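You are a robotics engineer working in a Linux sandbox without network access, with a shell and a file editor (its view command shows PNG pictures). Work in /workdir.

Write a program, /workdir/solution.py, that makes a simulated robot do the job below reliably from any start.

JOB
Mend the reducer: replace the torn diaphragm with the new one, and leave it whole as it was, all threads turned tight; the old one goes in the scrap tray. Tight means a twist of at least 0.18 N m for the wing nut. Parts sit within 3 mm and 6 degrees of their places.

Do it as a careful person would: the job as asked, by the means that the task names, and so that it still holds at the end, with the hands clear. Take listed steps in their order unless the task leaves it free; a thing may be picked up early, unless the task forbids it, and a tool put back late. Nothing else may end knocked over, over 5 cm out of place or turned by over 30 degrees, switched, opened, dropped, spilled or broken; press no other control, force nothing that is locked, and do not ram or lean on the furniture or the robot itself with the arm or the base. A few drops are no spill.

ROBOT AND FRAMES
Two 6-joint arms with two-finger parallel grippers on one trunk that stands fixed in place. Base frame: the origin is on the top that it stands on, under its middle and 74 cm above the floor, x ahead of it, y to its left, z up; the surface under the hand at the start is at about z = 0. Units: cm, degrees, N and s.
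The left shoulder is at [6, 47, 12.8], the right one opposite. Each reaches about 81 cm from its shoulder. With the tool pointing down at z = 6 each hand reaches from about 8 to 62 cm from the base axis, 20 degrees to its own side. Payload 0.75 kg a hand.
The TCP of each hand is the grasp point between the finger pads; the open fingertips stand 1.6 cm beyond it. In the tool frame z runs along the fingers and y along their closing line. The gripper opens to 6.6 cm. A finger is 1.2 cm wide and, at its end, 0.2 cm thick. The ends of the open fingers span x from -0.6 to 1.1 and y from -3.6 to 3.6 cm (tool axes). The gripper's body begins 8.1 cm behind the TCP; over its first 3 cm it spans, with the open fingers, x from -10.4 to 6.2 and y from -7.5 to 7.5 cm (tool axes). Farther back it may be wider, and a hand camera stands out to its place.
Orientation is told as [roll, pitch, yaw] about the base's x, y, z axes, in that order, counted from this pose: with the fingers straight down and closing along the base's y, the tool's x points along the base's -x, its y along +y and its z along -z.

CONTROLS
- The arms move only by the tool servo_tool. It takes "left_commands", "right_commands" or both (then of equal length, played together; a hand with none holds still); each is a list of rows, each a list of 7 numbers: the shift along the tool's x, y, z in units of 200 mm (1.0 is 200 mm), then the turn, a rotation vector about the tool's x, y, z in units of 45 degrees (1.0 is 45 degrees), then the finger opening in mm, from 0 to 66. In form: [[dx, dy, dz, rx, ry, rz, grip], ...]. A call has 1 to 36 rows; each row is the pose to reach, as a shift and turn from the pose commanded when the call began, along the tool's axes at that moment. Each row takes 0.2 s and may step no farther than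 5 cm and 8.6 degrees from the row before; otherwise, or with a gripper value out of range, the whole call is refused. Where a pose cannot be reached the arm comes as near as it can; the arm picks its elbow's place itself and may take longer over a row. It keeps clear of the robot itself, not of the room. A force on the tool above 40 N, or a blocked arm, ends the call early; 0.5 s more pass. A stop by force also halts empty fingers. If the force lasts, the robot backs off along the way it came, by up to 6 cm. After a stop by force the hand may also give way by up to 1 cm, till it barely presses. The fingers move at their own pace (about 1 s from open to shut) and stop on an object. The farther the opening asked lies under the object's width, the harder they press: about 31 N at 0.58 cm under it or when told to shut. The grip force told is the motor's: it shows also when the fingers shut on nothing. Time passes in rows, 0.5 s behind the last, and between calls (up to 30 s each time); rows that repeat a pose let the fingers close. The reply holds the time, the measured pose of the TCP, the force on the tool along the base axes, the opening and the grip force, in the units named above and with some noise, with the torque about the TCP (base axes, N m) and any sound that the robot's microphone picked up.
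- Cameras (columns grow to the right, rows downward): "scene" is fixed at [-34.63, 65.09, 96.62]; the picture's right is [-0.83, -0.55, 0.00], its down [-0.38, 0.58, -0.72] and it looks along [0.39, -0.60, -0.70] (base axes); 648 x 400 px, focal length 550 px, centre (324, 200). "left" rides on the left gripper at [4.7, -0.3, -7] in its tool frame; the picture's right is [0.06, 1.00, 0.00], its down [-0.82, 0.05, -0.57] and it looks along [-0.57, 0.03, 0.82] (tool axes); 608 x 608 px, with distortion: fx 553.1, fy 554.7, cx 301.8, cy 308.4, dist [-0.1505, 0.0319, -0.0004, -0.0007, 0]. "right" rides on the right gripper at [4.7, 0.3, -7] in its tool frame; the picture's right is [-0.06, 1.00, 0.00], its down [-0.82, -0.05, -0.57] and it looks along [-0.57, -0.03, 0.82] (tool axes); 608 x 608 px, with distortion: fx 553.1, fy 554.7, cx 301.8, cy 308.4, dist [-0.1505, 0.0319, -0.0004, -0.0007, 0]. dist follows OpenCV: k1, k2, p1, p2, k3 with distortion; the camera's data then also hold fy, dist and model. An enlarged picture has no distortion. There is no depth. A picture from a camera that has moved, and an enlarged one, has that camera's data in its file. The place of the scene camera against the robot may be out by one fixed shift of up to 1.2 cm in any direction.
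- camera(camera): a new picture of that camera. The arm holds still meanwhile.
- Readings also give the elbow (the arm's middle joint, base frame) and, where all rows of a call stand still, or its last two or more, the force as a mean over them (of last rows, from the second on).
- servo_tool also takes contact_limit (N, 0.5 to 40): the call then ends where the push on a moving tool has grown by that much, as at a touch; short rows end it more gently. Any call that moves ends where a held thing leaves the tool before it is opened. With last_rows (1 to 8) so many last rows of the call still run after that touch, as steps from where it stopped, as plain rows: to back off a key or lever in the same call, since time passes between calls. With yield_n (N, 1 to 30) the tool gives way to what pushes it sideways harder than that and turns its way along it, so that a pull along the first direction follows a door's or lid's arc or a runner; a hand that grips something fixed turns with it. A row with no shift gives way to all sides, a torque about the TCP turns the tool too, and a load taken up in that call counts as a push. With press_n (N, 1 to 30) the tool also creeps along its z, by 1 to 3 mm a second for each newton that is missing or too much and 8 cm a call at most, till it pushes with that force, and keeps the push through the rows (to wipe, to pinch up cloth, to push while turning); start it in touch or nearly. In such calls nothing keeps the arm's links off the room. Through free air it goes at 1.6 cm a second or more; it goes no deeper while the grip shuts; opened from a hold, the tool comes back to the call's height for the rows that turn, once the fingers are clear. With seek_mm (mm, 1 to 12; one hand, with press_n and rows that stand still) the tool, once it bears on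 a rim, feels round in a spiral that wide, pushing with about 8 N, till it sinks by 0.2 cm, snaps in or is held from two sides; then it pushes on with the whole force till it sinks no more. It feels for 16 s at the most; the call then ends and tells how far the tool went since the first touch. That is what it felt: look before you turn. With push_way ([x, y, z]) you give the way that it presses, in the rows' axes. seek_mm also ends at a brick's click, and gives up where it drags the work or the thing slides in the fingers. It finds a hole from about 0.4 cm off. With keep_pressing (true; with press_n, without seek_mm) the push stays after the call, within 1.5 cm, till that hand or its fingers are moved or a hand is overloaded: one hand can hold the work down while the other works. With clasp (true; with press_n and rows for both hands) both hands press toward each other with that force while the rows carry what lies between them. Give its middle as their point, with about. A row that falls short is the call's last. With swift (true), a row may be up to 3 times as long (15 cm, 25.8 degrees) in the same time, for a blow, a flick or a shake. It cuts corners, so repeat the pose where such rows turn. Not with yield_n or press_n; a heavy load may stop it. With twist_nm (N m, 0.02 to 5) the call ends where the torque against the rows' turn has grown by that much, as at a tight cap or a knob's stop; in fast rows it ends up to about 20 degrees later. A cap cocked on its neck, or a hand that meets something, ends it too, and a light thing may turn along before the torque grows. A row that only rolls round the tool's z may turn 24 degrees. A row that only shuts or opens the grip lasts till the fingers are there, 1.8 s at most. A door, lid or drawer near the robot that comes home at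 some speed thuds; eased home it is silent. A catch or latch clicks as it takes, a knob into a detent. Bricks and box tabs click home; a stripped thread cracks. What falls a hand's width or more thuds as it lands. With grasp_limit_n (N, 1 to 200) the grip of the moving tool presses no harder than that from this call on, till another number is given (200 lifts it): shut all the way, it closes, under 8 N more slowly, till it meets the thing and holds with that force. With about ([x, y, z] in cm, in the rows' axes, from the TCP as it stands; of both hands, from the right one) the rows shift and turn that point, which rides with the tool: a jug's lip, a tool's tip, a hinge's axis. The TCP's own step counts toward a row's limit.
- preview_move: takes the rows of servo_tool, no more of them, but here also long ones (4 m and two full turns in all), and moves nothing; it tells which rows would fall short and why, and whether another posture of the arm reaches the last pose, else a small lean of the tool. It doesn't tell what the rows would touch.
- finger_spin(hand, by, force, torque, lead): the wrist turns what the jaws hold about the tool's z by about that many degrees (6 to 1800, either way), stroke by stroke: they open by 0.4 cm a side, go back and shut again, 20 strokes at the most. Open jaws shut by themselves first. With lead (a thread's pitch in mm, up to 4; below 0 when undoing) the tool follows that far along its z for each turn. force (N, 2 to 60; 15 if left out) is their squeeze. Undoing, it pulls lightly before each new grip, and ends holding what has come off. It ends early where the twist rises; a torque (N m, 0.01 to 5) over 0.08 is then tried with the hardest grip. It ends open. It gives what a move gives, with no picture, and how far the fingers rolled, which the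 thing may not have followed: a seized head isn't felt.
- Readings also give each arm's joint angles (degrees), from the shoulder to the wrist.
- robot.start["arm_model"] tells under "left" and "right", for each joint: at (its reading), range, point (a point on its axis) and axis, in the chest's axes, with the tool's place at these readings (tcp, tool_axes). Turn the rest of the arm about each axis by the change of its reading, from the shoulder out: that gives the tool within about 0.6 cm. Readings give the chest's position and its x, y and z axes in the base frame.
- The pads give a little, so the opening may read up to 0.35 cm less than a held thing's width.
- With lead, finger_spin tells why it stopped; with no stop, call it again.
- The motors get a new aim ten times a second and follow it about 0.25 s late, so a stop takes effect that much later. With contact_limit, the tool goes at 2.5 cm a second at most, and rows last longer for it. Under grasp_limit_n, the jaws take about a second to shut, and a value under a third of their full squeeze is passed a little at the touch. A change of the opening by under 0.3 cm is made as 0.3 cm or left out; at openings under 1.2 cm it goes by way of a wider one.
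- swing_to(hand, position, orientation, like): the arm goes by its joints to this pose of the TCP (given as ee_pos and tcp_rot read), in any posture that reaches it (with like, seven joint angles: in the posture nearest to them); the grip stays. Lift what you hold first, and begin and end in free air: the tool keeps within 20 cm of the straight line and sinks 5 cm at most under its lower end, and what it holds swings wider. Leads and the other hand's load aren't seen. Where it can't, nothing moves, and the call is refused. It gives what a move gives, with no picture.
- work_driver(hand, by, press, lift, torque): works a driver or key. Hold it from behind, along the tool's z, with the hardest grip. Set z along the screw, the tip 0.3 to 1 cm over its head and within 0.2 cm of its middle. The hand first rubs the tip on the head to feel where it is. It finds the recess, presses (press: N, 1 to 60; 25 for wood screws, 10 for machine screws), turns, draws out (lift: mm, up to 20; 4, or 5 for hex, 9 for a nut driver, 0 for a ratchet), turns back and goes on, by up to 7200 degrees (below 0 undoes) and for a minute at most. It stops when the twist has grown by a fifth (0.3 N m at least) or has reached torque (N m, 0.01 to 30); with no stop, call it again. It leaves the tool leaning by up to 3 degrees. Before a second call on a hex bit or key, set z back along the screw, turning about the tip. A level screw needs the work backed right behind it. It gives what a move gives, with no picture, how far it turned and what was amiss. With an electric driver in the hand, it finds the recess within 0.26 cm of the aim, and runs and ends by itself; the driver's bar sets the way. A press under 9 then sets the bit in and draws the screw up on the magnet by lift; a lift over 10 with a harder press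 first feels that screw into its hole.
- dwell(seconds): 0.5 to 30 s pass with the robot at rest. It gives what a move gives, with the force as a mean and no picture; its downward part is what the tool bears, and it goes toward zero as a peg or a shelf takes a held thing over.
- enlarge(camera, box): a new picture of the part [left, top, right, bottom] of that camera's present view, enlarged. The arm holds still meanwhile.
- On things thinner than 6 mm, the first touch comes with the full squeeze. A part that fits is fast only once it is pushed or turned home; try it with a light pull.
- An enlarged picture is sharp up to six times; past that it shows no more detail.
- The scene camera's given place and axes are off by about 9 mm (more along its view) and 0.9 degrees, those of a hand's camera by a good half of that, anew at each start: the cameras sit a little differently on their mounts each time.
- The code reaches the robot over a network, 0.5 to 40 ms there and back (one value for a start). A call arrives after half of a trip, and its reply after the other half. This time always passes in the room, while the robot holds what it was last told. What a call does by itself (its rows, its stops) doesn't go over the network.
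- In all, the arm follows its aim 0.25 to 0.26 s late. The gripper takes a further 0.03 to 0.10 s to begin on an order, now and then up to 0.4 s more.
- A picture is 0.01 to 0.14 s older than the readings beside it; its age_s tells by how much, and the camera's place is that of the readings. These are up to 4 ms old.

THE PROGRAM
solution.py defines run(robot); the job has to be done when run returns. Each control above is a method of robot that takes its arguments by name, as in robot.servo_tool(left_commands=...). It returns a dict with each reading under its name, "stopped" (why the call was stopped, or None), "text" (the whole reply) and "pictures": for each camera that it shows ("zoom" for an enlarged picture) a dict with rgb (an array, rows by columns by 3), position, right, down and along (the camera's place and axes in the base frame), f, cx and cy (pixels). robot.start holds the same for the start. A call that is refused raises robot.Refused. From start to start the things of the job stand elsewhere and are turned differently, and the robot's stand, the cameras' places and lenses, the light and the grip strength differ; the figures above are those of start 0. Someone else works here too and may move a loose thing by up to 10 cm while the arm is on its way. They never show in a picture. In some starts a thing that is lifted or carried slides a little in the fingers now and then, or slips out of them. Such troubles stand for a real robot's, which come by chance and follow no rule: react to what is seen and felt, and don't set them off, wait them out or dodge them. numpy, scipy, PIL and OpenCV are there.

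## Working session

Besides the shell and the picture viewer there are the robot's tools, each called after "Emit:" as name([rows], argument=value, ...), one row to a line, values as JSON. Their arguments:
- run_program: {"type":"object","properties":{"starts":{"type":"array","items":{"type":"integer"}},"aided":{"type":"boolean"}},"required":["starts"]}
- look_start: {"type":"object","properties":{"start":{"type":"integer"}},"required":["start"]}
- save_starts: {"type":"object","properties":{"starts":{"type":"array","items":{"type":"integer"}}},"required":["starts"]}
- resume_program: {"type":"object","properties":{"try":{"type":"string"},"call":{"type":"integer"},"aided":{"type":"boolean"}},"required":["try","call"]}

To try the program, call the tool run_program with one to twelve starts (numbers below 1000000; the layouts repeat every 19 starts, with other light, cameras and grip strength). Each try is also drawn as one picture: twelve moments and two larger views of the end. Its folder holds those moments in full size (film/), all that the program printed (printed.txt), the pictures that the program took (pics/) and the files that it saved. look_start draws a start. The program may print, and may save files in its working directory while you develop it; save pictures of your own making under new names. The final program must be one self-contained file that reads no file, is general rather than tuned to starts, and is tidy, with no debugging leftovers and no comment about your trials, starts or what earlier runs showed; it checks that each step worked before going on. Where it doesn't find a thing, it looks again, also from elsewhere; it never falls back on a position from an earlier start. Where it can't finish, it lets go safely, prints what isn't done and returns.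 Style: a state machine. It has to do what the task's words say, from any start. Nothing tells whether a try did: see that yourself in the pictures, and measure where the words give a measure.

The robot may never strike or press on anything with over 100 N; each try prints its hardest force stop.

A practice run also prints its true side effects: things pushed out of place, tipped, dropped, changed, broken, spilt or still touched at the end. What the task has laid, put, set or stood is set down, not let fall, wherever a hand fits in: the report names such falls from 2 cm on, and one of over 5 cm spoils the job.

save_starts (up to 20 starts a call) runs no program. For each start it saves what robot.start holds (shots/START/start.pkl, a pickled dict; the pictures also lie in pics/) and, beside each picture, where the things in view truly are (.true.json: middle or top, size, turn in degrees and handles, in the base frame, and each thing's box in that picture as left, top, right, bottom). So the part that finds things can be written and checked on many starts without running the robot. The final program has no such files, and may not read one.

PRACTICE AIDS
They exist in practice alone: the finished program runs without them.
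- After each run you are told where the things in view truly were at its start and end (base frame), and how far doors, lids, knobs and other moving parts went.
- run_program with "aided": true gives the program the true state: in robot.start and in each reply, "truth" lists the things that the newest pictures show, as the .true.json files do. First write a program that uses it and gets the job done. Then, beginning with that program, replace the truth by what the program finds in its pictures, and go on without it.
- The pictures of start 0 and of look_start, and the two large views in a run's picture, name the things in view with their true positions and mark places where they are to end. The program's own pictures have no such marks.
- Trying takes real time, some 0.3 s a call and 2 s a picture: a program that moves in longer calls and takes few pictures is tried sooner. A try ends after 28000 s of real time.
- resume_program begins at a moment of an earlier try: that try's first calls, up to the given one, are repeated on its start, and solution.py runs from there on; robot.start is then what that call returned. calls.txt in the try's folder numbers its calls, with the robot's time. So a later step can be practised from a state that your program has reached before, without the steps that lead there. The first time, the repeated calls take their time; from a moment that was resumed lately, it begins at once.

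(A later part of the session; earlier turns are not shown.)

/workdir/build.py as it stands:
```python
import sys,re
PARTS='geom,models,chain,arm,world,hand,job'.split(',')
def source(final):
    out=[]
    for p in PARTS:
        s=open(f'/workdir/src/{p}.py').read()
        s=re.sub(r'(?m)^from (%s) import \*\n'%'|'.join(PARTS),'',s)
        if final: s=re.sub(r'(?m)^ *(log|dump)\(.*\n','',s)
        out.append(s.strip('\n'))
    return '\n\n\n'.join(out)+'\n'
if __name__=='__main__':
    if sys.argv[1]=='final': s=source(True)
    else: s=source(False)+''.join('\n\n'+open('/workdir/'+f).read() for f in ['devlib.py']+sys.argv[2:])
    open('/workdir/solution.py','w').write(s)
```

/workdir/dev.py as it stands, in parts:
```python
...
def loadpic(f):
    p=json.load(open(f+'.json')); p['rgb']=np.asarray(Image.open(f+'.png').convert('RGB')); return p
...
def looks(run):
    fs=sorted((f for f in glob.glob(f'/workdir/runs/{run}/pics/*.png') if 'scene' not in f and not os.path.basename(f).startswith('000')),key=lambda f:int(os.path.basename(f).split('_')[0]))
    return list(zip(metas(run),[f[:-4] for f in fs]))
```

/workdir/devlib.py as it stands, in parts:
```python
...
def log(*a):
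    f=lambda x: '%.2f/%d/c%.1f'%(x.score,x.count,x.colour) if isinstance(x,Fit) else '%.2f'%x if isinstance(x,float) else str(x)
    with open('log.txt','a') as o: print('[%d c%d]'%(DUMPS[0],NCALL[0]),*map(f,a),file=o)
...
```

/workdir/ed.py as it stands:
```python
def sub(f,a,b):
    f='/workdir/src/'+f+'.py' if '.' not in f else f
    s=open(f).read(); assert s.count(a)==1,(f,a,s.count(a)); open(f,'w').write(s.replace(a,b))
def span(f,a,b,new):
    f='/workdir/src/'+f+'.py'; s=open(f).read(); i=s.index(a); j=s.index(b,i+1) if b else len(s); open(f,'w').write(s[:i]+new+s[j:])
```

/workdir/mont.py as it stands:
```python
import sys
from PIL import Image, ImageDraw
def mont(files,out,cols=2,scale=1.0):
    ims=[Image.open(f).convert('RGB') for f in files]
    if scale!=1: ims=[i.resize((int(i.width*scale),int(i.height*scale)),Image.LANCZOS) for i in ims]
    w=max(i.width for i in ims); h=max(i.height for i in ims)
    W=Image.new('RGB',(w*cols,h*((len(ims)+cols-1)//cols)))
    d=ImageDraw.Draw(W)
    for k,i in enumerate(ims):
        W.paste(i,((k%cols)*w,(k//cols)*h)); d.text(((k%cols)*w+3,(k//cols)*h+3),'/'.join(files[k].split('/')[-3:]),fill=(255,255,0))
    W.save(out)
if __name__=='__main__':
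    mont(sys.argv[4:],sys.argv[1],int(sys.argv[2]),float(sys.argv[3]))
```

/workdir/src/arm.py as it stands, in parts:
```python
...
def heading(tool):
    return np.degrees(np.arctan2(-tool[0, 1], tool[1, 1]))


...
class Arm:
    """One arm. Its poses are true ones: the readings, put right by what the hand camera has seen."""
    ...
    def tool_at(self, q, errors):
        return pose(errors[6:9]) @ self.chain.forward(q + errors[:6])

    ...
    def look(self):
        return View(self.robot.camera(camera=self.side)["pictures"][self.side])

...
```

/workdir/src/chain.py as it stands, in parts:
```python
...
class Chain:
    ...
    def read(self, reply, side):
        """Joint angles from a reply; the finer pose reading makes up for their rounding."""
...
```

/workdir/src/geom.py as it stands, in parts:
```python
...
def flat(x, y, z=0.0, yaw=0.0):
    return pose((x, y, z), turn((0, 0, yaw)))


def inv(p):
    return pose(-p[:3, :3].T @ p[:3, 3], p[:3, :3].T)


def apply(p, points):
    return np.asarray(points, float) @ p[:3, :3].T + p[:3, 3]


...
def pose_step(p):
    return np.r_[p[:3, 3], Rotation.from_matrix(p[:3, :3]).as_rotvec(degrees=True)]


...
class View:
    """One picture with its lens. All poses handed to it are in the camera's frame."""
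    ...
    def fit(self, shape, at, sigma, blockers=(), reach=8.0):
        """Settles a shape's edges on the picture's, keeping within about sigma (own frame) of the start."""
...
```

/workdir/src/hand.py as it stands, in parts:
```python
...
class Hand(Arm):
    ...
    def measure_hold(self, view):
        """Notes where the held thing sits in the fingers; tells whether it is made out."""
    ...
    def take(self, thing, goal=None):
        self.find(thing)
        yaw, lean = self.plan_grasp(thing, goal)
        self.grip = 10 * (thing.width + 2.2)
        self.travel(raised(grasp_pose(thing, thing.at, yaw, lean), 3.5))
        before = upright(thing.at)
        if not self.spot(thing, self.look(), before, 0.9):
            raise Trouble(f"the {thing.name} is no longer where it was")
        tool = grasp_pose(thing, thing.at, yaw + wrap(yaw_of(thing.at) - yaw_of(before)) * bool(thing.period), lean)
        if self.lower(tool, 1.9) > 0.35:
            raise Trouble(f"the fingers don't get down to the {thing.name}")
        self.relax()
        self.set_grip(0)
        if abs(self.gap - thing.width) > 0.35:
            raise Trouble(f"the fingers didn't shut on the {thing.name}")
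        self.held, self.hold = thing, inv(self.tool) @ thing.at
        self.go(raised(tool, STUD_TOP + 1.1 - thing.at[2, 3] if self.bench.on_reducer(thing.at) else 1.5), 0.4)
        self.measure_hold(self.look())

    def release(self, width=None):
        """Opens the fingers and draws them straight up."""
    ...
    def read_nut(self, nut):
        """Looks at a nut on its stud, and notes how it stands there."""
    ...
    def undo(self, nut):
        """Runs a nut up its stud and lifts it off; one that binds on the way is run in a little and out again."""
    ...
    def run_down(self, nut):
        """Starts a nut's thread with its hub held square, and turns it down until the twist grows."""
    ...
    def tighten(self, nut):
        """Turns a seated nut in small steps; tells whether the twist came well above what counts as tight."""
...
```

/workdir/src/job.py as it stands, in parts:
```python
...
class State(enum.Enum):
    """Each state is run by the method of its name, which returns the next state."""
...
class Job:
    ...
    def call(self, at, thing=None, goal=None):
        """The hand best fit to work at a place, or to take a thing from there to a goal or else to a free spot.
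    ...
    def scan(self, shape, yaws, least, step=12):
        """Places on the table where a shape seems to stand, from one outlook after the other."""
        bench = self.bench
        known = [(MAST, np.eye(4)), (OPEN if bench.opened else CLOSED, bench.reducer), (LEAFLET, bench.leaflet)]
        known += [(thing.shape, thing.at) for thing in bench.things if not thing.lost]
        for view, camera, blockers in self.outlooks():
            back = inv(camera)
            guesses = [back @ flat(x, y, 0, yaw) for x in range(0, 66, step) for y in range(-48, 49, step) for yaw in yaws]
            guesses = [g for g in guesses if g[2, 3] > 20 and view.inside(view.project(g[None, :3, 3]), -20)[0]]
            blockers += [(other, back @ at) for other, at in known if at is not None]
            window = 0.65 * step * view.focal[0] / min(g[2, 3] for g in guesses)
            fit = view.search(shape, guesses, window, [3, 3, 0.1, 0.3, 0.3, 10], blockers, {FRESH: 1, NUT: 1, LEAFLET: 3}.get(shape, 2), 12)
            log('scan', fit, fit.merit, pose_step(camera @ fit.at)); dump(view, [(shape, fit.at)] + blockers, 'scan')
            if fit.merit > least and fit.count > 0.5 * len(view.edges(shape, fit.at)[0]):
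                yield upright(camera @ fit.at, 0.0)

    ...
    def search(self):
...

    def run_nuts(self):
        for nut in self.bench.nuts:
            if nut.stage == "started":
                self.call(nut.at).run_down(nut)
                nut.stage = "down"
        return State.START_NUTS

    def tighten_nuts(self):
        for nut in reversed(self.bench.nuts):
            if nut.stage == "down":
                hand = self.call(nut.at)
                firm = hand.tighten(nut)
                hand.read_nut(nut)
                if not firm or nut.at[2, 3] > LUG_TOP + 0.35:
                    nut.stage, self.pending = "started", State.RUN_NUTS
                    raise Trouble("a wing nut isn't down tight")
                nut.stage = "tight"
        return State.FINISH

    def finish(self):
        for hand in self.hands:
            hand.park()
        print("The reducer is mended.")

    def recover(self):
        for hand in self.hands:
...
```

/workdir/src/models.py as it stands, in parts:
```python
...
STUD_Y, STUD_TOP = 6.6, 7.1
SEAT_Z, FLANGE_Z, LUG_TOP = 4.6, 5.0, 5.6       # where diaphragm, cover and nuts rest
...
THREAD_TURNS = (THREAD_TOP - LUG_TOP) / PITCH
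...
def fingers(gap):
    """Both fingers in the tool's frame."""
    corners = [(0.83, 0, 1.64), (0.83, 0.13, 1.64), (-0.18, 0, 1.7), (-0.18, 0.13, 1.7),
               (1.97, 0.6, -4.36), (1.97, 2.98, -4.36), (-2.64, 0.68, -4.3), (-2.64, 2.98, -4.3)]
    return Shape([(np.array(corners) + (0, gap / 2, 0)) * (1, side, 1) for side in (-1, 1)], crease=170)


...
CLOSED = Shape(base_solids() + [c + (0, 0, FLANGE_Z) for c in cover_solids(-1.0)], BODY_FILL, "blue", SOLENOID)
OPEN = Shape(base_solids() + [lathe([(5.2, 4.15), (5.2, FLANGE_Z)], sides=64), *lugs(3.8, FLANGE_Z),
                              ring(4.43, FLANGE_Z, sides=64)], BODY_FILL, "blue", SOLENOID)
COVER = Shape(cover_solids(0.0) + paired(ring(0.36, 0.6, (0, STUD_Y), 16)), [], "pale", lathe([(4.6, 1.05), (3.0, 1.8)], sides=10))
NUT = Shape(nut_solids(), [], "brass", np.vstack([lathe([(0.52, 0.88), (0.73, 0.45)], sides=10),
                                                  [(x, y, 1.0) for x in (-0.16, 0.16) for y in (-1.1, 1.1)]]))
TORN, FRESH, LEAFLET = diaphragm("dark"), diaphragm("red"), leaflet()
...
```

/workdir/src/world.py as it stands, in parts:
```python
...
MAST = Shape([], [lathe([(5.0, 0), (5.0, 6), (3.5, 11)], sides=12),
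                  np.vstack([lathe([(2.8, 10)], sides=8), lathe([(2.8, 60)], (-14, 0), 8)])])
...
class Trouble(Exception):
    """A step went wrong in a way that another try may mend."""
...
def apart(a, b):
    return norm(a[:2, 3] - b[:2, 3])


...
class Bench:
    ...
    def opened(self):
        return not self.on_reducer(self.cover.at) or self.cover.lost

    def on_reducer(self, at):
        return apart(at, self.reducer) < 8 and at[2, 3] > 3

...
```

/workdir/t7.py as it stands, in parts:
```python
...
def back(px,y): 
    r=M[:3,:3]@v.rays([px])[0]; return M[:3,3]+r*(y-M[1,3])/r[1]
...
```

```bash
cd /workdir && for r in 032_start6 032_start12 032_start4 033_start5 033_start4 033_start13; do echo == $r; grep -E "\] nut " runs/$r/log.txt | cut -c1-80; done | awk '{printf "%s\n",$0}' | head -70
```

```text
== 032_start6
[22 c55] nut 0.77/137/c0.8 [-0.01 -0.07  5.54 -0.18  0.13  0.06]
[26 c170] nut 0.78/135/c0.7 [-0.01 -0.03  5.56 -0.32 -0.09 -0.01]
[58 c447] nut 0.69/171/c0.7 [ -0.04   0.03   6.25  -0.05  -0.37 104.24]
[64 c569] nut 0.71/169/c0.7 [  0.07   0.06   6.15  -0.1    0.15 146.49]
[65 c670] nut 0.71/136/c0.8 [  0.07   0.04   5.58   0.11  -0.35 151.27]
[66 c674] nut 0.74/119/c0.8 [  0.06   0.07   5.51  -0.28  -0.08 150.97]
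[67 c704] nut 0.64/156/c0.8 [ -0.03   0.02   5.86   0.24   0.1  133.88]
[68 c708] nut 0.68/163/c0.8 [-0.05  0.05  5.75  0.08 -0.09 86.57]
[69 c710] nut 0.71/147/c0.8 [-0.07  0.03  5.75  0.23 -0.18 86.53]
[70 c740] nut 0.72/137/c0.8 [ 0.03 -0.01  5.51 -0.11 -0.14 65.13]
== 032_start12
[21 c55] nut 0.84/129/c0.7 [ 0.   -0.03  5.62 -0.14 -0.21  0.1 ]
[25 c176] nut 0.80/162/c0.7 [-0.    0.01  5.64 -0.16 -0.15 -0.02]
[57 c468] nut 0.76/158/c0.7 [  0.02  -0.02   6.24   0.09  -0.03 108.78]
[63 c592] nut 0.75/180/c0.7 [ 0.01 -0.03  6.28 -0.15  0.02 86.02]
[64 c680] nut 0.79/165/c0.8 [ 0.    0.04  5.79  0.16  0.16 73.73]
[65 c684] nut 0.77/142/c0.7 [-0.01  0.01  5.78  0.27  0.13 73.9 ]
[66 c712] nut 0.78/154/c0.8 [-0.01  0.02  5.76  0.27  0.16 54.83]
[67 c716] nut 0.78/156/c0.8 [ 0.02  0.03  5.62  0.11 -0.56 90.04]
[68 c718] nut 0.79/146/c0.8 [ 0.01  0.01  5.63 -0.11  0.07 89.67]
[69 c747] nut 0.77/156/c0.8 [-0.01  0.    5.63  0.13 -0.09 70.86]
== 032_start4
[41 c99] nut 0.76/157/c0.7 [ 0.01 -0.05  5.59 -0.13 -0.35  0.19]
[45 c225] nut 0.73/155/c0.7 [ 0.   -0.01  5.61 -0.36 -0.13 -0.04]
[47 c337] nut 0.77/193/c0.9 [ 0.07  0.06  6.08 -0.17  0.08 25.92]
[49 c341] nut 0.72/186/c0.8 [-0.01  0.02  5.9   0.15 -0.25 25.96]
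[90 c663] nut 0.71/202/c0.8 [ -0.06   0.03   6.22  -0.1   -0.1  126.64]
[96 c794] nut 0.69/199/c0.8 [ 0.07 -0.04  6.26 -0.29 -0.03 96.87]
[97 c892] nut 0.73/172/c0.8 [ 0.03 -0.02  5.63 -0.19 -0.05 78.57]
[98 c894] nut 0.72/176/c0.7 [ 0.05 -0.02  5.65 -0.48 -0.12 78.62]
[99 c923] nut 0.78/174/c0.8 [ 0.    0.01  5.75  0.13  0.1  57.2 ]
[100 c927] nut 0.75/165/c0.8 [ -0.02   0.02   5.56  -0.23  -0.65 122.32]
[101 c931] nut 0.72/158/c0.8 [ -0.04   0.03   5.58  -0.14  -0.23 121.89]
[102 c963] nut 0.75/173/c0.8 [ -0.1    0.02   5.7    0.23   0.15 101.29]
== 033_start5
[21 c56] nut 0.78/160/c0.8 [ 0.   -0.06  5.57 -0.07 -0.35  0.25]
[25 c164] nut 0.74/170/c0.8 [ 0.    0.01  5.65  0.01 -0.23 -0.34]
[57 c430] nut 0.71/206/c0.7 [  0.09   0.01   6.28  -0.24   0.03 119.47]
[63 c536] nut 0.72/191/c0.8 [-0.04  0.05  6.23 -0.1   0.07 61.21]
[64 c601] nut 0.78/178/c0.8 [-0.01 -0.05  5.77 -0.14  0.02 37.93]
[65 c603] nut 0.76/178/c0.8 [-0.03 -0.02  5.77 -0.1  -0.03 37.87]
[66 c632] nut 0.75/174/c0.8 [-0.02 -0.05  5.75 -0.38 -0.12 19.2 ]
[67 c638] nut 0.74/185/c0.7 [ 0.04  0.01  5.73  0.17  0.07 83.56]
[68 c665] nut 0.69/185/c0.8 [ 0.02  0.03  5.72  0.34 -0.06 70.45]
== 033_start4
[21 c58] nut 0.73/179/c0.7 [-0.    0.03  5.73  0.58 -0.21  0.19]
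[25 c153] nut 0.70/154/c0.7 [-0.   -0.01  5.61 -0.34 -0.25 -0.03]
[57 c412] nut 0.77/198/c0.8 [ -0.1    0.04   6.21   0.25  -0.16 134.61]
[63 c508] nut 0.70/195/c0.8 [  0.05   0.01   6.24  -0.5   -0.19 116.32]
[64 c577] nut 0.72/153/c0.7 [  0.1    0.01   5.58  -0.35  -0.52 110.02]
[65 c581] nut 0.71/186/c0.8 [ -0.     0.     5.73   0.26   0.27 110.14]
[66 c610] nut 0.68/174/c0.7 [ 0.02  0.    5.77 -0.02  0.35 92.11]
[67 c614] nut 0.74/162/c0.7 [-0.05  0.01  5.59 -0.14 -0.18 69.86]
[68 c616] nut 0.72/163/c0.8 [-0.06  0.01  5.58 -0.32 -0.39 70.09]
[69 c644] nut 0.77/152/c0.7 [-0.05 -0.    5.58 -0.19 -0.17 51.99]
== 033_start13
[21 c56] nut 0.77/137/c0.7 [ 0.   -0.06  5.56 -0.21 -0.28  0.35]
[25 c152] nut 0.76/164/c0.7 [ 0.    0.    5.63 -0.04 -0.37 -0.11]
[57 c423] nut 0.76/177/c0.7 [  0.09  -0.     6.23   0.08  -0.14 110.26]
[63 c519] nut 0.72/176/c0.7 [  0.02   0.     6.19  -0.15  -0.05 104.54]
[64 c601] nut 0.79/118/c0.7 [-0.02 -0.03  5.57 -0.01 -0.29 21.72]
[65 c625] nut 0.75/153/c0.8 [-0.05 -0.01  5.63 -0.04 -0.25 18.83]
[66 c629] nut 0.73/156/c0.7 [ 0.06  0.02  5.75  0.01  0.14 89.73]
[67 c633] nut 0.75/156/c0.8 [ 0.11  0.02  5.63  0.09 -0.28 89.64]
[68 c662] nut 0.75/153/c0.8 [ 0.02  0.04  5.79  0.23 -0.01 70.71]
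```

```bash
cd /workdir && python3 - <<'E'
from ed import *
sub('world','''        return not self.on_reducer(self.cover.at) or self.cover.lost
''','''        return self.cover.lost or apart(self.cover.at, self.reducer) > 1 or self.cover.at[2, 3] > FLANGE_Z + 1
''')
sub('hand','''else 1.5), 0.4)
        self.measure_hold(self.look())
''','''else 1.5), 0.4)
        self.measure_hold(self.look())
        thing.at = self.tool @ self.hold
''')
sub('job','''        known = [(MAST, np.eye(4)), (OPEN if bench.opened else CLOSED, bench.reducer), (LEAFLET, bench.leaflet)]
''','''        known = [(MAST, np.eye(4)), (OPEN, bench.reducer), (LEAFLET, bench.leaflet)]
''')
span('job','    def run_nuts(self','    def finish(self','''    def run_nuts(self):
        for nut in self.bench.nuts:
            if nut.stage == "started":
                hand = self.call(nut.at)
                hand.run_down(nut)
                hand.read_nut(nut)
                log('turns', nut.turns, nut.at[2, 3])
                if nut.at[2, 3] > LUG_TOP + 0.42:
                    nut.turns = THREAD_TURNS - 1
                    hand.undo(nut)
                    nut.stage = "off"
                    raise Trouble("a wing nut binds on its way down")
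                nut.stage = "down"
        return State.START_NUTS

    def tighten_nuts(self):
        for nut in reversed(self.bench.nuts):
            if nut.stage == "down":
                if not self.call(nut.at).tighten(nut):
                    nut.stage, self.pending = "started", State.RUN_NUTS
                    raise Trouble("a wing nut isn't down tight")
                nut.stage = "tight"
        return State.FINISH

''')
E
python3 build.py dev && python3 -c "import solution"
```

```text
(no output)
```

Emit:
run_program(starts=[8,20,21,22], aided=true)

```text
start 8: the program ran to its end; ended at 1198 s after 688 calls; force stops 0; side effects: none; picture: runs/034_start8/film.png
truly, at the start (base frame, cm): new diaphragm middle [25.6, 22.1, 1.1], turned 0.0 degrees; reducer cover middle [19.5, -1.0, 7.1], turned -90.0 degrees; wing nut middle [19.5, 5.6, 6.5], turned -90.0 degrees; wing nut middle [19.5, -7.6, 6.5], turned -90.0 degrees; scrap top [19.5, -32.0, 0.4], turned -90.0 degrees; leaflet middle [45.0, -0.7, 13.3], turned -92.0 degrees; scrap tray middle [19.5, -32.0, 1.4], turned -90.0 degrees
truly, at the end (base frame, cm): reducer cover middle [19.4, -1.0, 7.1], turned -90.0 degrees; wing nut middle [19.5, 5.6, 6.5], turned 162.0 degrees; wing nut middle [19.5, -7.6, 6.5], turned -106.0 degrees; torn diaphragm middle [19.9, -31.4, 1.5], turned -146.0 degrees; scrap top [19.5, -32.0, 0.4], turned -90.0 degrees; scrap tray middle [19.5, -32.0, 1.4], turned -90.0 degrees; white spirit bottle middle [57.0, 58.0, 12.2], turned -100.0 degrees
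The reducer is mended.

start 20: the program ran to its end; ended at 1222 s after 679 calls; force stops 0; side effects: none; picture: runs/034_start20/film.png
truly, at the start (base frame, cm): new diaphragm middle [17.6, 33.5, 1.1], turned 1.0 degrees; reducer cover middle [14.5, 4.0, 7.1], turned -90.0 degrees; wing nut middle [14.5, 10.6, 6.5], turned -90.0 degrees; wing nut middle [14.5, -2.6, 6.5], turned -90.0 degrees; scrap top [14.5, -27.0, 0.4], turned -90.0 degrees; leaflet middle [41.0, 5.3, 13.3], turned -71.0 degrees; scrap tray middle [14.5, -27.0, 1.4], turned -90.0 degrees
truly, at the end (base frame, cm): reducer cover middle [14.5, 3.9, 7.1], turned -90.0 degrees; wing nut middle [14.5, 10.6, 6.5], turned 175.0 degrees; wing nut middle [14.5, -2.6, 6.5], turned -60.0 degrees; torn diaphragm middle [14.7, -26.6, 1.5], turned -134.0 degrees; scrap top [14.5, -27.0, 0.4], turned -90.0 degrees; scrap tray middle [14.5, -27.0, 1.4], turned -90.0 degrees
The reducer is mended.

start 21: the program ran to its end; ended at 1315 s after 815 calls; force stops 0; side effects: none; picture: runs/034_start21/film.png
truly, at the start (base frame, cm): new diaphragm middle [11.2, 28.2, 1.1], turned -34.0 degrees; reducer cover middle [19.5, 9.0, 7.1], turned -90.0 degrees; wing nut middle [19.5, 15.6, 6.5], turned -90.0 degrees; wing nut middle [19.5, 2.4, 6.5], turned -90.0 degrees; scrap top [19.5, -22.0, 0.4], turned -90.0 degrees; leaflet middle [51.9, 8.1, 13.3], turned -95.0 degrees; scrap tray middle [19.5, -22.0, 1.4], turned -90.0 degrees
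truly, at the end (base frame, cm): reducer cover middle [19.6, 8.9, 7.1], turned -90.0 degrees; wing nut middle [19.5, 15.6, 6.5], turned -10.0 degrees; wing nut middle [19.5, 2.4, 6.5], turned -68.0 degrees; torn diaphragm middle [19.6, -21.8, 1.5], turned -123.0 degrees; scrap top [19.5, -22.0, 0.4], turned -90.0 degrees; scrap tray middle [19.5, -22.0, 1.4], turned -90.0 degrees; white spirit bottle middle [57.0, 68.0, 12.2], turned -100.0 degrees
Trouble in the step 'put the wing nuts on their studs': the wing nut doesn't go into its place
The reducer is mended.

start 22: the program ran to its end; ended at 1170 s after 662 calls; force stops 0; side effects: none; picture: runs/034_start22/film.png
truly, at the start (base frame, cm): new diaphragm middle [14.4, 30.1, 1.1], turned -72.0 degrees; reducer cover middle [19.5, 4.0, 7.1], turned -90.0 degrees; wing nut middle [19.5, 10.6, 6.5], turned -90.0 degrees; wing nut middle [19.5, -2.6, 6.5], turned -90.0 degrees; scrap top [19.5, -27.0, 0.4], turned -90.0 degrees; leaflet middle [46.3, -5.3, 13.3], turned -110.0 degrees; scrap tray middle [19.5, -27.0, 1.4], turned -90.0 degrees
truly, at the end (base frame, cm): reducer cover middle [19.4, 4.1, 7.1], turned -90.0 degrees; wing nut middle [19.5, 10.6, 6.5], turned -80.0 degrees; wing nut middle [19.5, -2.6, 6.5], turned -49.0 degrees; torn diaphragm middle [19.6, -26.8, 1.5], turned -139.0 degrees; scrap top [19.5, -27.0, 0.4], turned -90.0 degrees; scrap tray middle [19.5, -27.0, 1.4], turned -90.0 degrees; white spirit bottle middle [57.0, 63.0, 12.2], turned -100.0 degrees
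The reducer is mended.
```

```bash
cd /workdir && cat > s1.sh <<'E'
for r in "$@"; do echo == $r; grep -E "TROUBLE|above|entry|seen |sits|turns|end |STOPPED|SOUND" runs/$r/log.txt | cut -c1-${W:-120}; done
E
sh s1.sh 034_start21; grep -E "press|after" runs/034_start21/log.txt | head -20
```

```text
== 034_start21
[45 c377] above [-0.01  0.12  0.53  0.45  0.06 32.61] [-2.3  3.7  1.2]
[45 c379] entry -0.09 [-0.08  0.03  0.06  0.19  0.34 32.69] [ 0.4 -1.4  4.7]
[46 c382] seen [-0.07  0.02  0.06  0.13  0.12 32.42]
[48 c387] sits True [-0.06 -0.15  0.01 -0.05 -0.02 -0.33]
[53 c409] above [-0.    0.05  2.09  0.4   0.19  0.21] [-0.4  0.1  1. ]
[53 c410] entry -0.10 [-0.03  0.1   1.65  0.46  0.28  0.14] [-1.6  3.2 -0.2]
[54 c413] seen [-0.05  0.08  0.01  0.01 -0.13  0.03]
[56 c418] sits True [ 0.02 -0.04  0.01 -0.25 -0.21 -0.03]
[61 c444] above [ -0.01   0.04   0.95   0.08   0.33 -66.76] [-0.5  2.2  1.7]
[61 c445] entry 0.02 [ -0.04   0.11   0.54   0.2    0.52 -66.48] [ 0.  -1.   3.3]
[62 c448] seen [ -0.08   0.07   0.01  -0.17   0.01 -64.08]
[64 c512] STOPPED stopped in row 10 (left hand): the torque grew by the amount asked; the commanded pose is now the meas
[66 c516] turns 0.22 5.74
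[71 c544] above [ -0.02   0.03   0.9    0.14   0.26 -73.89] [ 0.  -0.3  6.2]
[71 c547] entry 0.38 [ -0.08   0.01   0.9    0.11  -0.13 -73.7 ] [ 1.3 -4.2  5.8]
[73 c556] above [ -0.02  -0.01   1.08  -0.15  -0.21 -73.78] [ 1.3 -3.3  1.9]
[73 c559] entry 0.42 [ -0.01  -0.04   0.94  -0.34  -0.56 -73.55] [-1.1  2.7 -2.3]
[75 c568] above [  0.03  -0.01   1.06  -0.36  -0.48 -73.67] [ 0.4 -1.5  3.6]
[75 c575] entry 0.39 [ -0.    -0.21   0.91  -2.1   -0.22 -73.53] [ 2.1 -3.7  8.1]
[77 c587] above [  0.    -0.05   0.91  -0.27  -0.56 -74.97] [ 0.4 -1.9  3.3]
[77 c590] entry 0.28 [  0.04  -0.05   0.8   -0.15  -0.84 -75.41] [ 1.8 -5.7  9.9]
[79 c602] above [ -0.04  -0.11   0.92  -0.67   0.1  -74.89] [ 0.3 -1.7  3.1]
[79 c607] entry 0.33 [  0.11  -0.15   0.84  -1.04  -0.04 -75.03] [ 2.  -5.1  8.3]
[81 c619] above [  0.02   0.02   1.71   0.65   0.15 -75.01] [-0.1 -2.  -3.7]
[81 c625] entry 0.49 [  0.1   -0.18   1.01  -0.26  -0.83 -75.08] [ 0.8 -4.   8.5]
[81 c626] TROUBLE the wing nut doesn't go into its place
[87 c665] above [  0.02   0.03   0.95  -0.06  -0.19 -72.82] [ 0.6 -2.9  6.4]
[87 c667] entry 0.43 [  0.     0.01   0.95  -0.11  -0.24 -73.33] [-0.4  0.2  8.1]
[89 c677] above [  0.     0.02   1.1    0.39  -0.08 -72.99] [ 0.6 -1.5  2.7]
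[89 c680] entry -0.08 [ -0.03   0.04   0.44   0.43   0.01 -73.26] [0.2 1.7 3.2]
[90 c683] seen [ -0.05   0.01   0.02  -0.73  -0.92 -75.24]
[92 c750] STOPPED stopped in row 18 (left hand): the torque grew by the amount asked; the commanded pose is now the meas
[94 c754] turns 0.09 5.71
[98 c815] end 1314.70 cpu 40.90
[23 c145] press [18.31 12.6   9.01] [-0.48 -0.28 -4.24]
[23 c146] after [18.32 12.6   9.06] [ 0.12 -1.77 -5.82]
[27 c266] press [18.4  -0.51  9.5 ] [-0.11  0.38 -3.9 ]
[27 c267] after [18.41 -0.53  9.55] [-0.1  -1.09 -5.1 ]
[45 c380] press [18.33  5.93  7.31] [-0.65  0.54  6.82]
[45 c381] after [18.33  5.93  7.31] [-1.13  0.59  7.64]
[53 c411] press [18.41  6.04  9.42] [-0.34  1.8   4.77]
[53 c412] after [18.41  6.04  9.42] [-0.95  3.05  8.19]
[61 c446] press [18.32 12.6   8.31] [ 0.46 -0.39  7.48]
[61 c447] after [18.32 12.6   8.32] [ 0.15 -0.62 14.45]
[89 c681] press [18.28 -0.6   8.35] [-0.91  1.93  7.56]
[89 c682] after [18.28 -0.6   8.35] [-1.7   3.53  6.95]
```

```bash
cd /workdir && sed -n '/\[69 c/,/\[90 c/p' runs/034_start21/log.txt | grep -v -E "above|press|after" | cut -c1-140; python3 mont.py tmp/m.png 3 0.8 runs/034_start21/d069_* runs/034_start21/d070_* runs/034_start21/d072_* runs/034_start21/d074_* runs/034_start21/d086_* runs/034_start21/d088_*
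```

```text
[69 c537]    truth wing nut [19.5  2.5  9.5 16.   1. ]
[69 c537] hold wing nut 0.70/225/c0.8 [ -0.06  -0.01  -1.94   0.08  -0.18 -90.4 ] 1.29
[70 c537] sight left 0.64/341/c0.5 [ 0.01 -0.02  0.13  0.96  0.08  0.08]
[71 c547] entry 0.38 [ -0.08   0.01   0.9    0.11  -0.13 -73.7 ] [ 1.3 -4.2  5.8]
[71 c550] hold wing nut 0.68/222/c0.8 [ -0.03   0.    -2.    -0.21  -0.38 -90.39] 1.29
[72 c550] sight left 0.65/327/c0.5 [-0.   -0.04  0.1   0.9   0.1   0.07]
[73 c559] entry 0.42 [ -0.01  -0.04   0.94  -0.34  -0.56 -73.55] [-1.1  2.7 -2.3]
[73 c562] hold wing nut 0.67/227/c0.8 [ -0.05   0.01  -1.93   0.07   0.1  -90.45] 1.29
[74 c562] sight left 0.62/329/c0.5 [-0.03  0.01  0.15  0.86  0.03  0.1 ]
[75 c575] entry 0.39 [ -0.    -0.21   0.91  -2.1   -0.22 -73.53] [ 2.1 -3.7  8.1]
[75 c578]    truth wing nut [19.7  2.4  9.7 15.  10. ]
[75 c578] hold wing nut 0.55/212/c0.9 [  0.16   0.04  -2.19  -1.97   2.16 -92.1 ] 1.29
[76 c578] sight left 0.58/342/c0.5 [-0.01  0.02 -0.01  0.45  0.15  0.11]
[77 c590] entry 0.28 [  0.04  -0.05   0.8   -0.15  -0.84 -75.41] [ 1.8 -5.7  9.9]
[77 c594]    truth wing nut [19.5 15.6  6.5  0.   0. ]
[77 c594]    truth wing nut [19.3  2.2  9.7 15.   6. ]
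[77 c594] hold wing nut 0.61/222/c0.8 [  0.01   0.03  -2.02  -4.95   5.17 -91.56] 1.29
[78 c594] sight left 0.67/380/c0.5 [-0.03 -0.02  0.11  0.7  -0.04  0.06]
[79 c607] entry 0.33 [  0.11  -0.15   0.84  -1.04  -0.04 -75.03] [ 2.  -5.1  8.3]
[79 c610]    truth wing nut [19.6  2.3  9.7 15.   2. ]
[79 c610] hold wing nut 0.65/225/c0.8 [ -0.11   0.02  -1.87  -6.24   6.38 -91.58] 1.29
[80 c610] sight left 0.60/395/c0.5 [ 0.01 -0.01  0.05  0.54  0.25  0.05]
[81 c625] entry 0.49 [  0.1   -0.18   1.01  -0.26  -0.83 -75.08] [ 0.8 -4.   8.5]
[81 c626] TROUBLE the wing nut doesn't go into its place
[81 c626] ===== RECOVER
[81 c630]    truth wing nut [ 20.1  24.7   2.9 -59.    1. ]
[81 c630] hold wing nut 0.65/225/c0.7 [ -0.1    0.04  -1.88  -6.79   7.24 -91.43] 1.29
[82 c638] set down wing nut 0.01 [ 1.   0.1 10.9]
[82 c641] ===== SEARCH
[82 c641] ===== START_NUTS
[82 c643]    truth wing nut [19.5 15.6  6.5  0.   0. ]
[82 c643]    truth wing nut [ 20.3  24.6   0.9 -60.    0. ]
[82 c643] spot wing nut 0.77/130/c0.7 [  19.14   21.61    0.      0.02   -0.01 -149.64]
[83 c645] spot wing nut 0.75/169/c0.6 [  19.12   21.62    0.01    0.      0.   -149.68]
[84 c656]    truth wing nut [ 20.3  24.6   2.2 -60.    1. ]
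[84 c656] hold wing nut 0.66/221/c0.6 [  0.02   0.04  -2.03  -0.22   0.39 -89.79] 1.29
[85 c660]    truth wing nut [19.6  2.4  9.4 17.   1. ]
[85 c660] hold wing nut 0.66/227/c0.7 [  0.     0.03  -1.98  -0.19  -0.16 -89.82] 1.29
[86 c660] sight left 0.64/326/c0.5 [-0.02 -0.01  0.12  0.65  0.15  0.1 ]
[87 c667] entry 0.43 [  0.     0.01   0.95  -0.11  -0.24 -73.33] [-0.4  0.2  8.1]
[87 c671]    truth wing nut [19.5 15.6  6.5  0.   0. ]
[87 c671] hold wing nut 0.67/225/c0.7 [  0.01   0.03  -1.99  -0.12  -0.19 -89.8 ] 1.29
[88 c671] sight left 0.61/369/c0.5 [-0.04  0.01  0.05 -0.45 -0.11  0.03]
[89 c680] entry -0.08 [ -0.03   0.04   0.44   0.43   0.01 -73.26] [0.2 1.7 3.2]
[89 c683]    truth wing nut [19.5  2.4  7.  15.   0. ]
[89 c683] hold wing nut 0.69/227/c0.8 [ -0.01   0.01  -2.    -1.44  -0.85 -91.63] 1.29
[90 c683] seen [ -0.05   0.01   0.02  -0.73  -0.92 -75.24]
```

View /workdir/tmp/m.png

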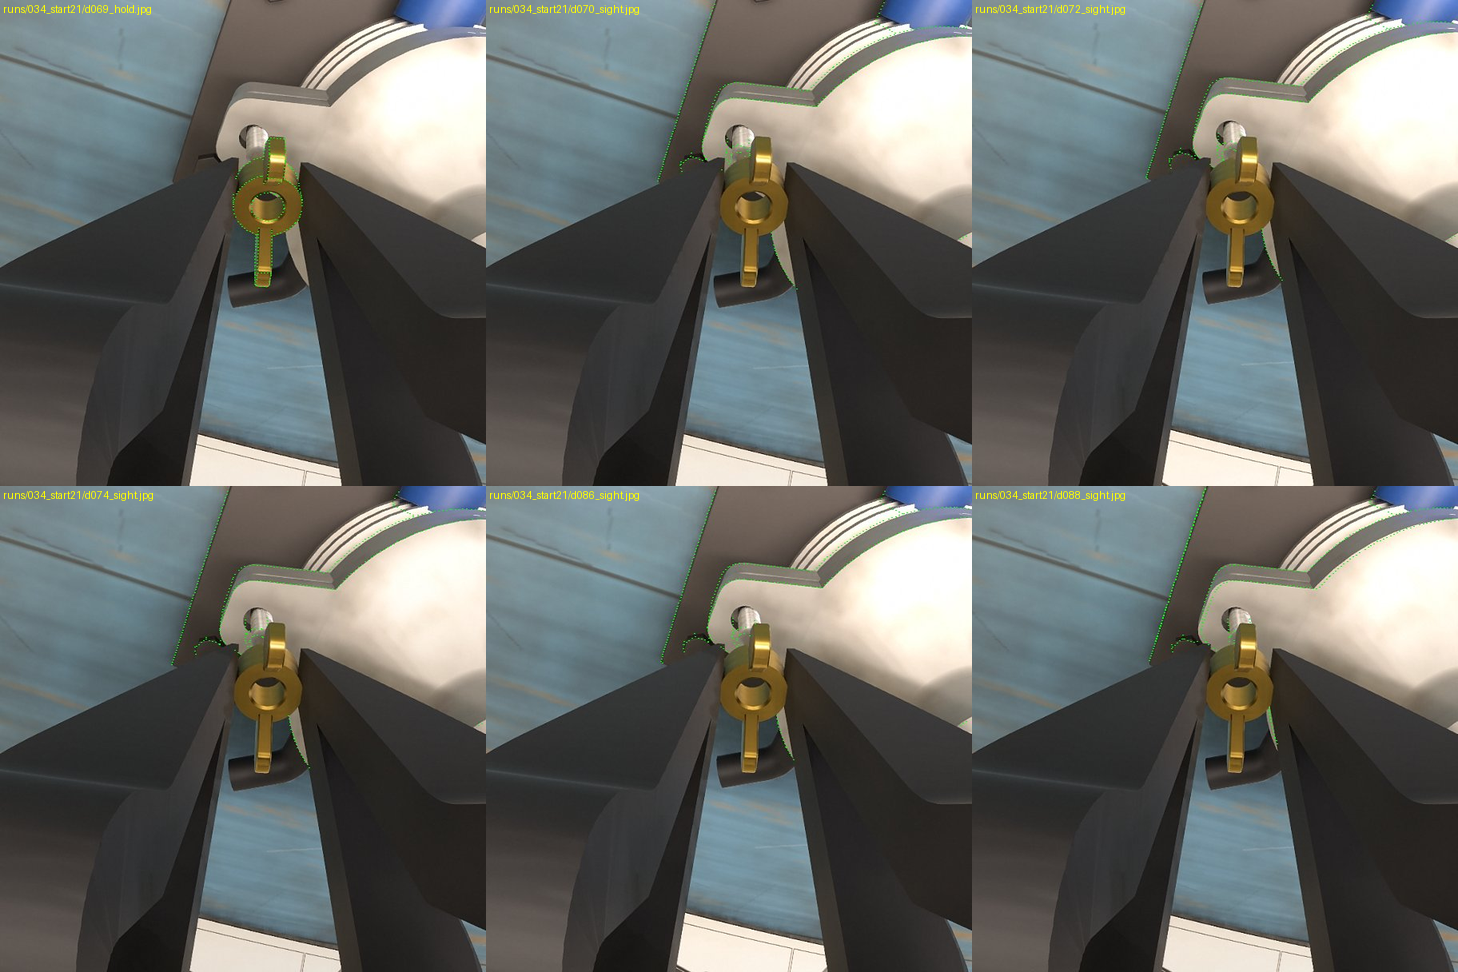

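```bash
cd /workdir && cat > t18.py <<'E'
from dev import *
from hand import *
import re
np.set_printoptions(suppress=True,precision=2,linewidth=220)
class R: pass
out=[]
for r in ['032_start6','032_start12','032_start4','033_start5','033_start4','033_start13','034_start8','034_start20','034_start21','034_start22']:
    txt=open(f'runs/{r}/log.txt').read()
    s=[l for l in txt.split('\n') if ' scan ' in l][0]
    x=np.array(re.findall(r'-?\d+\.\d*',s[s.rindex('['):]),float); red=flat(x[0],x[1],0,x[5])
    rb=R(); rb.start=pickle.load(open(f'runs/{r}/calls.pkl','rb'))[1]; arms={s:Arm(rb,s) for s in('left','right')}
    L=looks(r)
    for k,(m,f) in enumerate(L):
        if m['stage']=='START_NUTS' and m['held'] and 9.9<m['tool'][2,3]<11.5:
            v=View(loadpic(f)); cam=m['tool']@m['mount']; back=inv(cam); a=arms[m['side']]
            bl=[(fingers(m['gap']+0.1),inv(m['mount'])),(NUT,inv(m['mount'])@m['hold'])]
            nut=m['tool']@m['hold']
            sd=min((1,-1),key=lambda k:apart(red@flat(0,k*STUD_Y),nut)); own=flat(0,sd*STUD_Y,STUD_TOP); stud=red@own
            if apart(stud,nut)>1: continue
            m2,f2=[(m2,f2) for m2,f2 in L[k:] if m2['held'] and m2['tool'][2,3]<8.6 and apart(m2['tool'],stud)<1][0]
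            v2=View(loadpic(f2)); fit=v2.search(NUT,[inv(m2['mount'])@m2['hold']@flat(0,0,0,y) for y in(0,-10,10)],30,[.4,.4,.4,2.5,2.5,10],[(fingers(m2['gap']+0.1),inv(m2['mount']))],2,6)
            ref=apply(a.tool_at(m2['q'],m['errors'])@m['mount']@fit.at,(0,0,0.4))
            g=back@red; up=flat(0,0,FLANGE_Z)
            B=v.search(CLOSED,[g],24,[.3,.3,.3,.7,.7,.7],bl,2,2)
            C=v.search(OPEN,[g],24,[.3,.3,.07,.15,.15,.4],bl+[(COVER,g@up)],2,2)
            cv=v.search(COVER,[g@up],24,[.3,.3,.1,.25,.25,1],bl,2,2)
            D=v.search(OPEN,[cv.at@inv(up)],10,[.15,.15,.03,.1,.1,.7],bl+[(COVER,cv.at)],2,2)
            T=flat(0,0,0,heading(m['tool']))
            e=[apply(inv(T),(cam@p@own)[:3,3]-ref)[:2] for p in (g,B.at,C.at,D.at)]
            out.append(e)
            print(r[1:],m['call'],*e,'%.2f/%d %.2f/%d'%(C.score,C.count,D.score,D.count),pose_step(inv(D.at@up)@cv.at)[[0,1,5]])
out=np.array(out); print('mean',out.mean(0).ravel(),'sd',out.std(0).ravel(),'rms',np.sqrt((out**2).sum(2).mean(0)))
E
python3 t18.py
```

```text
32_start6 433 [ 0.02 -0.04] [ 0.01 -0.  ] [0.05 0.01] [0.04 0.01] 0.60/209 0.67/186 [-0.01  0.1   0.52]
32_start6 555 [-0.06  0.03] [-0.13 -0.04] [-0.05  0.04] [-0.05  0.04] 0.41/495 0.44/418 [-0.02  0.12 -0.14]
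32_start12 454 [ 0.01 -0.  ] [0.   0.01] [0.05 0.02] [0.06 0.02] 0.63/153 0.65/144 [-0.02 -0.02  0.28]
32_start12 576 [ 0.01 -0.01] [ 0.04 -0.01] [ 0.04 -0.01] [ 0.04 -0.01] 0.65/219 0.54/292 [ 0.03 -0.01 -0.22]
33_start5 416 [-0.07 -0.  ] [-0.07  0.07] [ 0.03 -0.01] [0.03 0.  ] 0.66/96 0.66/91 [-0.09  0.04  0.18]
33_start5 522 [-0.04 -0.02] [ 0.06 -0.04] [ 0.02 -0.02] [ 0.03 -0.01] 0.53/399 0.53/484 [-0.03  0.05  0.42]
33_start4 397 [ 0.07 -0.1 ] [0.03 0.  ] [0.   0.04] [0.01 0.  ] 0.46/221 0.49/194 [0.02 0.01 0.15]
33_start4 493 [0.01 0.01] [ 0.05 -0.05] [-0.01 -0.02] [ 0.   -0.03] 0.56/432 0.56/456 [0.04 0.01 0.25]
33_start13 409 [-0.13  0.01] [-0.05  0.  ] [-0.   -0.02] [-0.  0.] 0.71/98 0.72/98 [-0.03 -0.01  0.16]
33_start13 504 [-0.   -0.03] [ 0.04 -0.04] [ 0.03 -0.04] [ 0.01 -0.03] 0.66/218 0.63/250 [0.04 0.   0.06]
34_start8 418 [ 0.2  -0.12] [0.07 0.06] [0.08 0.01] [ 0.08 -0.02] 0.52/221 0.55/145 [-0.08  0.06 -0.3 ]
34_start8 524 [ 0.04 -0.03] [ 0.13 -0.02] [0.05 0.02] [0.05 0.02] 0.58/375 0.60/402 [-0.06  0.06 -0.23]
34_start8 539 [ 0.06 -0.01] [ 0.12 -0.  ] [0.04 0.02] [0.04 0.03] 0.62/401 0.60/408 [-0.06  0.05 -0.24]
34_start20 418 [ 0.05 -0.05] [-0.05 -0.03] [ 0.07 -0.03] [ 0.06 -0.03] 0.77/143 0.78/175 [ 0.05 -0.09  0.05]Traceback (most recent call last):
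  File "/workdir/t18.py", line 20, in <module>
    m2,f2=[(m2,f2) for m2,f2 in L[k:] if m2['held'] and m2['tool'][2,3]<8.6 and apart(m2['tool'],stud)<1][0]
          ~~~~~~~~~~~~~~~~~~~~~~~~~~~~~~~~~~~~~~~~~~~~~~~~~~~~~~~~~~~~~~~~~~~~~~~~~~~~~~~~~~~~~~~~~~~~~~~^^^
IndexError: list index out of range
```

```bash
cd /workdir && sed -i "s/m2\['tool'\]\[2,3\]<8.6/m2['tool'][2,3]<8.8/" t18.py && python3 t18.py | tail -15
```

```text
34_start8 539 [ 0.06 -0.01] [ 0.12 -0.  ] [0.04 0.02] [0.04 0.03] 0.62/401 0.60/408 [-0.06  0.05 -0.24]
34_start20 418 [ 0.05 -0.05] [-0.05 -0.03] [ 0.07 -0.03] [ 0.06 -0.03] 0.77/143 0.78/175 [ 0.05 -0.09  0.05]
34_start20 518 [-0.03 -0.03] [-0.05  0.1 ] [-0.    0.04] [-0.    0.03] 0.47/412 0.49/351 [ 0.03 -0.09 -0.24]
34_start21 436 [-0.02 -0.04] [ 0.05 -0.1 ] [ 0.06 -0.01] [ 0.05 -0.  ] 0.72/123 0.77/153 [ 0.03 -0.1  -0.1 ]
34_start21 537 [ 0.06 -0.02] [ 0.06 -0.16] [ 0.07 -0.05] [ 0.08 -0.06] 0.51/279 0.63/223 [ 0.06 -0.08 -0.37]
34_start21 550 [ 0.07 -0.04] [ 0.05 -0.19] [ 0.07 -0.1 ] [ 0.06 -0.09] 0.52/293 0.62/214 [ 0.06 -0.07 -0.36]
34_start21 562 [ 0.07 -0.06] [ 0.04 -0.15] [ 0.07 -0.06] [ 0.05 -0.06] 0.58/345 0.66/289 [ 0.05 -0.07 -0.29]
34_start21 578 [ 0.07 -0.07] [ 0.06 -0.15] [ 0.08 -0.06] [ 0.08 -0.06] 0.56/241 0.61/229 [ 0.05 -0.07 -0.32]
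34_start21 594 [ 0.07 -0.08] [ 0.06 -0.14] [ 0.76 -0.3 ] [ 0.04 -0.09] 0.53/229 0.61/295 [ 0.06 -0.06 -0.36]
34_start21 610 [ 0.07 -0.09] [ 0.08 -0.18] [ 0.04 -0.09] [ 0.09 -0.12] 0.50/373 0.54/301 [ 0.06 -0.05 -0.43]
34_start21 660 [ 0.08 -0.1 ] [ 0.06 -0.18] [ 0.69 -0.28] [ 0.09 -0.11] 0.57/221 0.59/226 [ 0.05 -0.05 -0.31]
34_start21 671 [ 0.08 -0.11] [ 0.05 -0.16] [ 0.08 -0.1 ] [ 0.06 -0.1 ] 0.62/296 0.66/276 [ 0.04 -0.05 -0.2 ]
34_start22 413 [ 0.02 -0.04] [0.03 0.06] [0.09 0.01] [ 0.08 -0.01] 0.66/136 0.68/91 [-0.08  0.05 -0.05]
34_start22 517 [-0.09 -0.04] [ 0.1 -0. ] [0.   0.02] [-0.    0.02] 0.42/442 0.44/524 [-0.07  0.04 -0.13]
mean [ 0.02 -0.04  0.03 -0.05  0.09 -0.04  0.04 -0.03] sd [0.07 0.04 0.06 0.09 0.18 0.08 0.03 0.05] rms [0.09 0.12 0.23 0.08]
```

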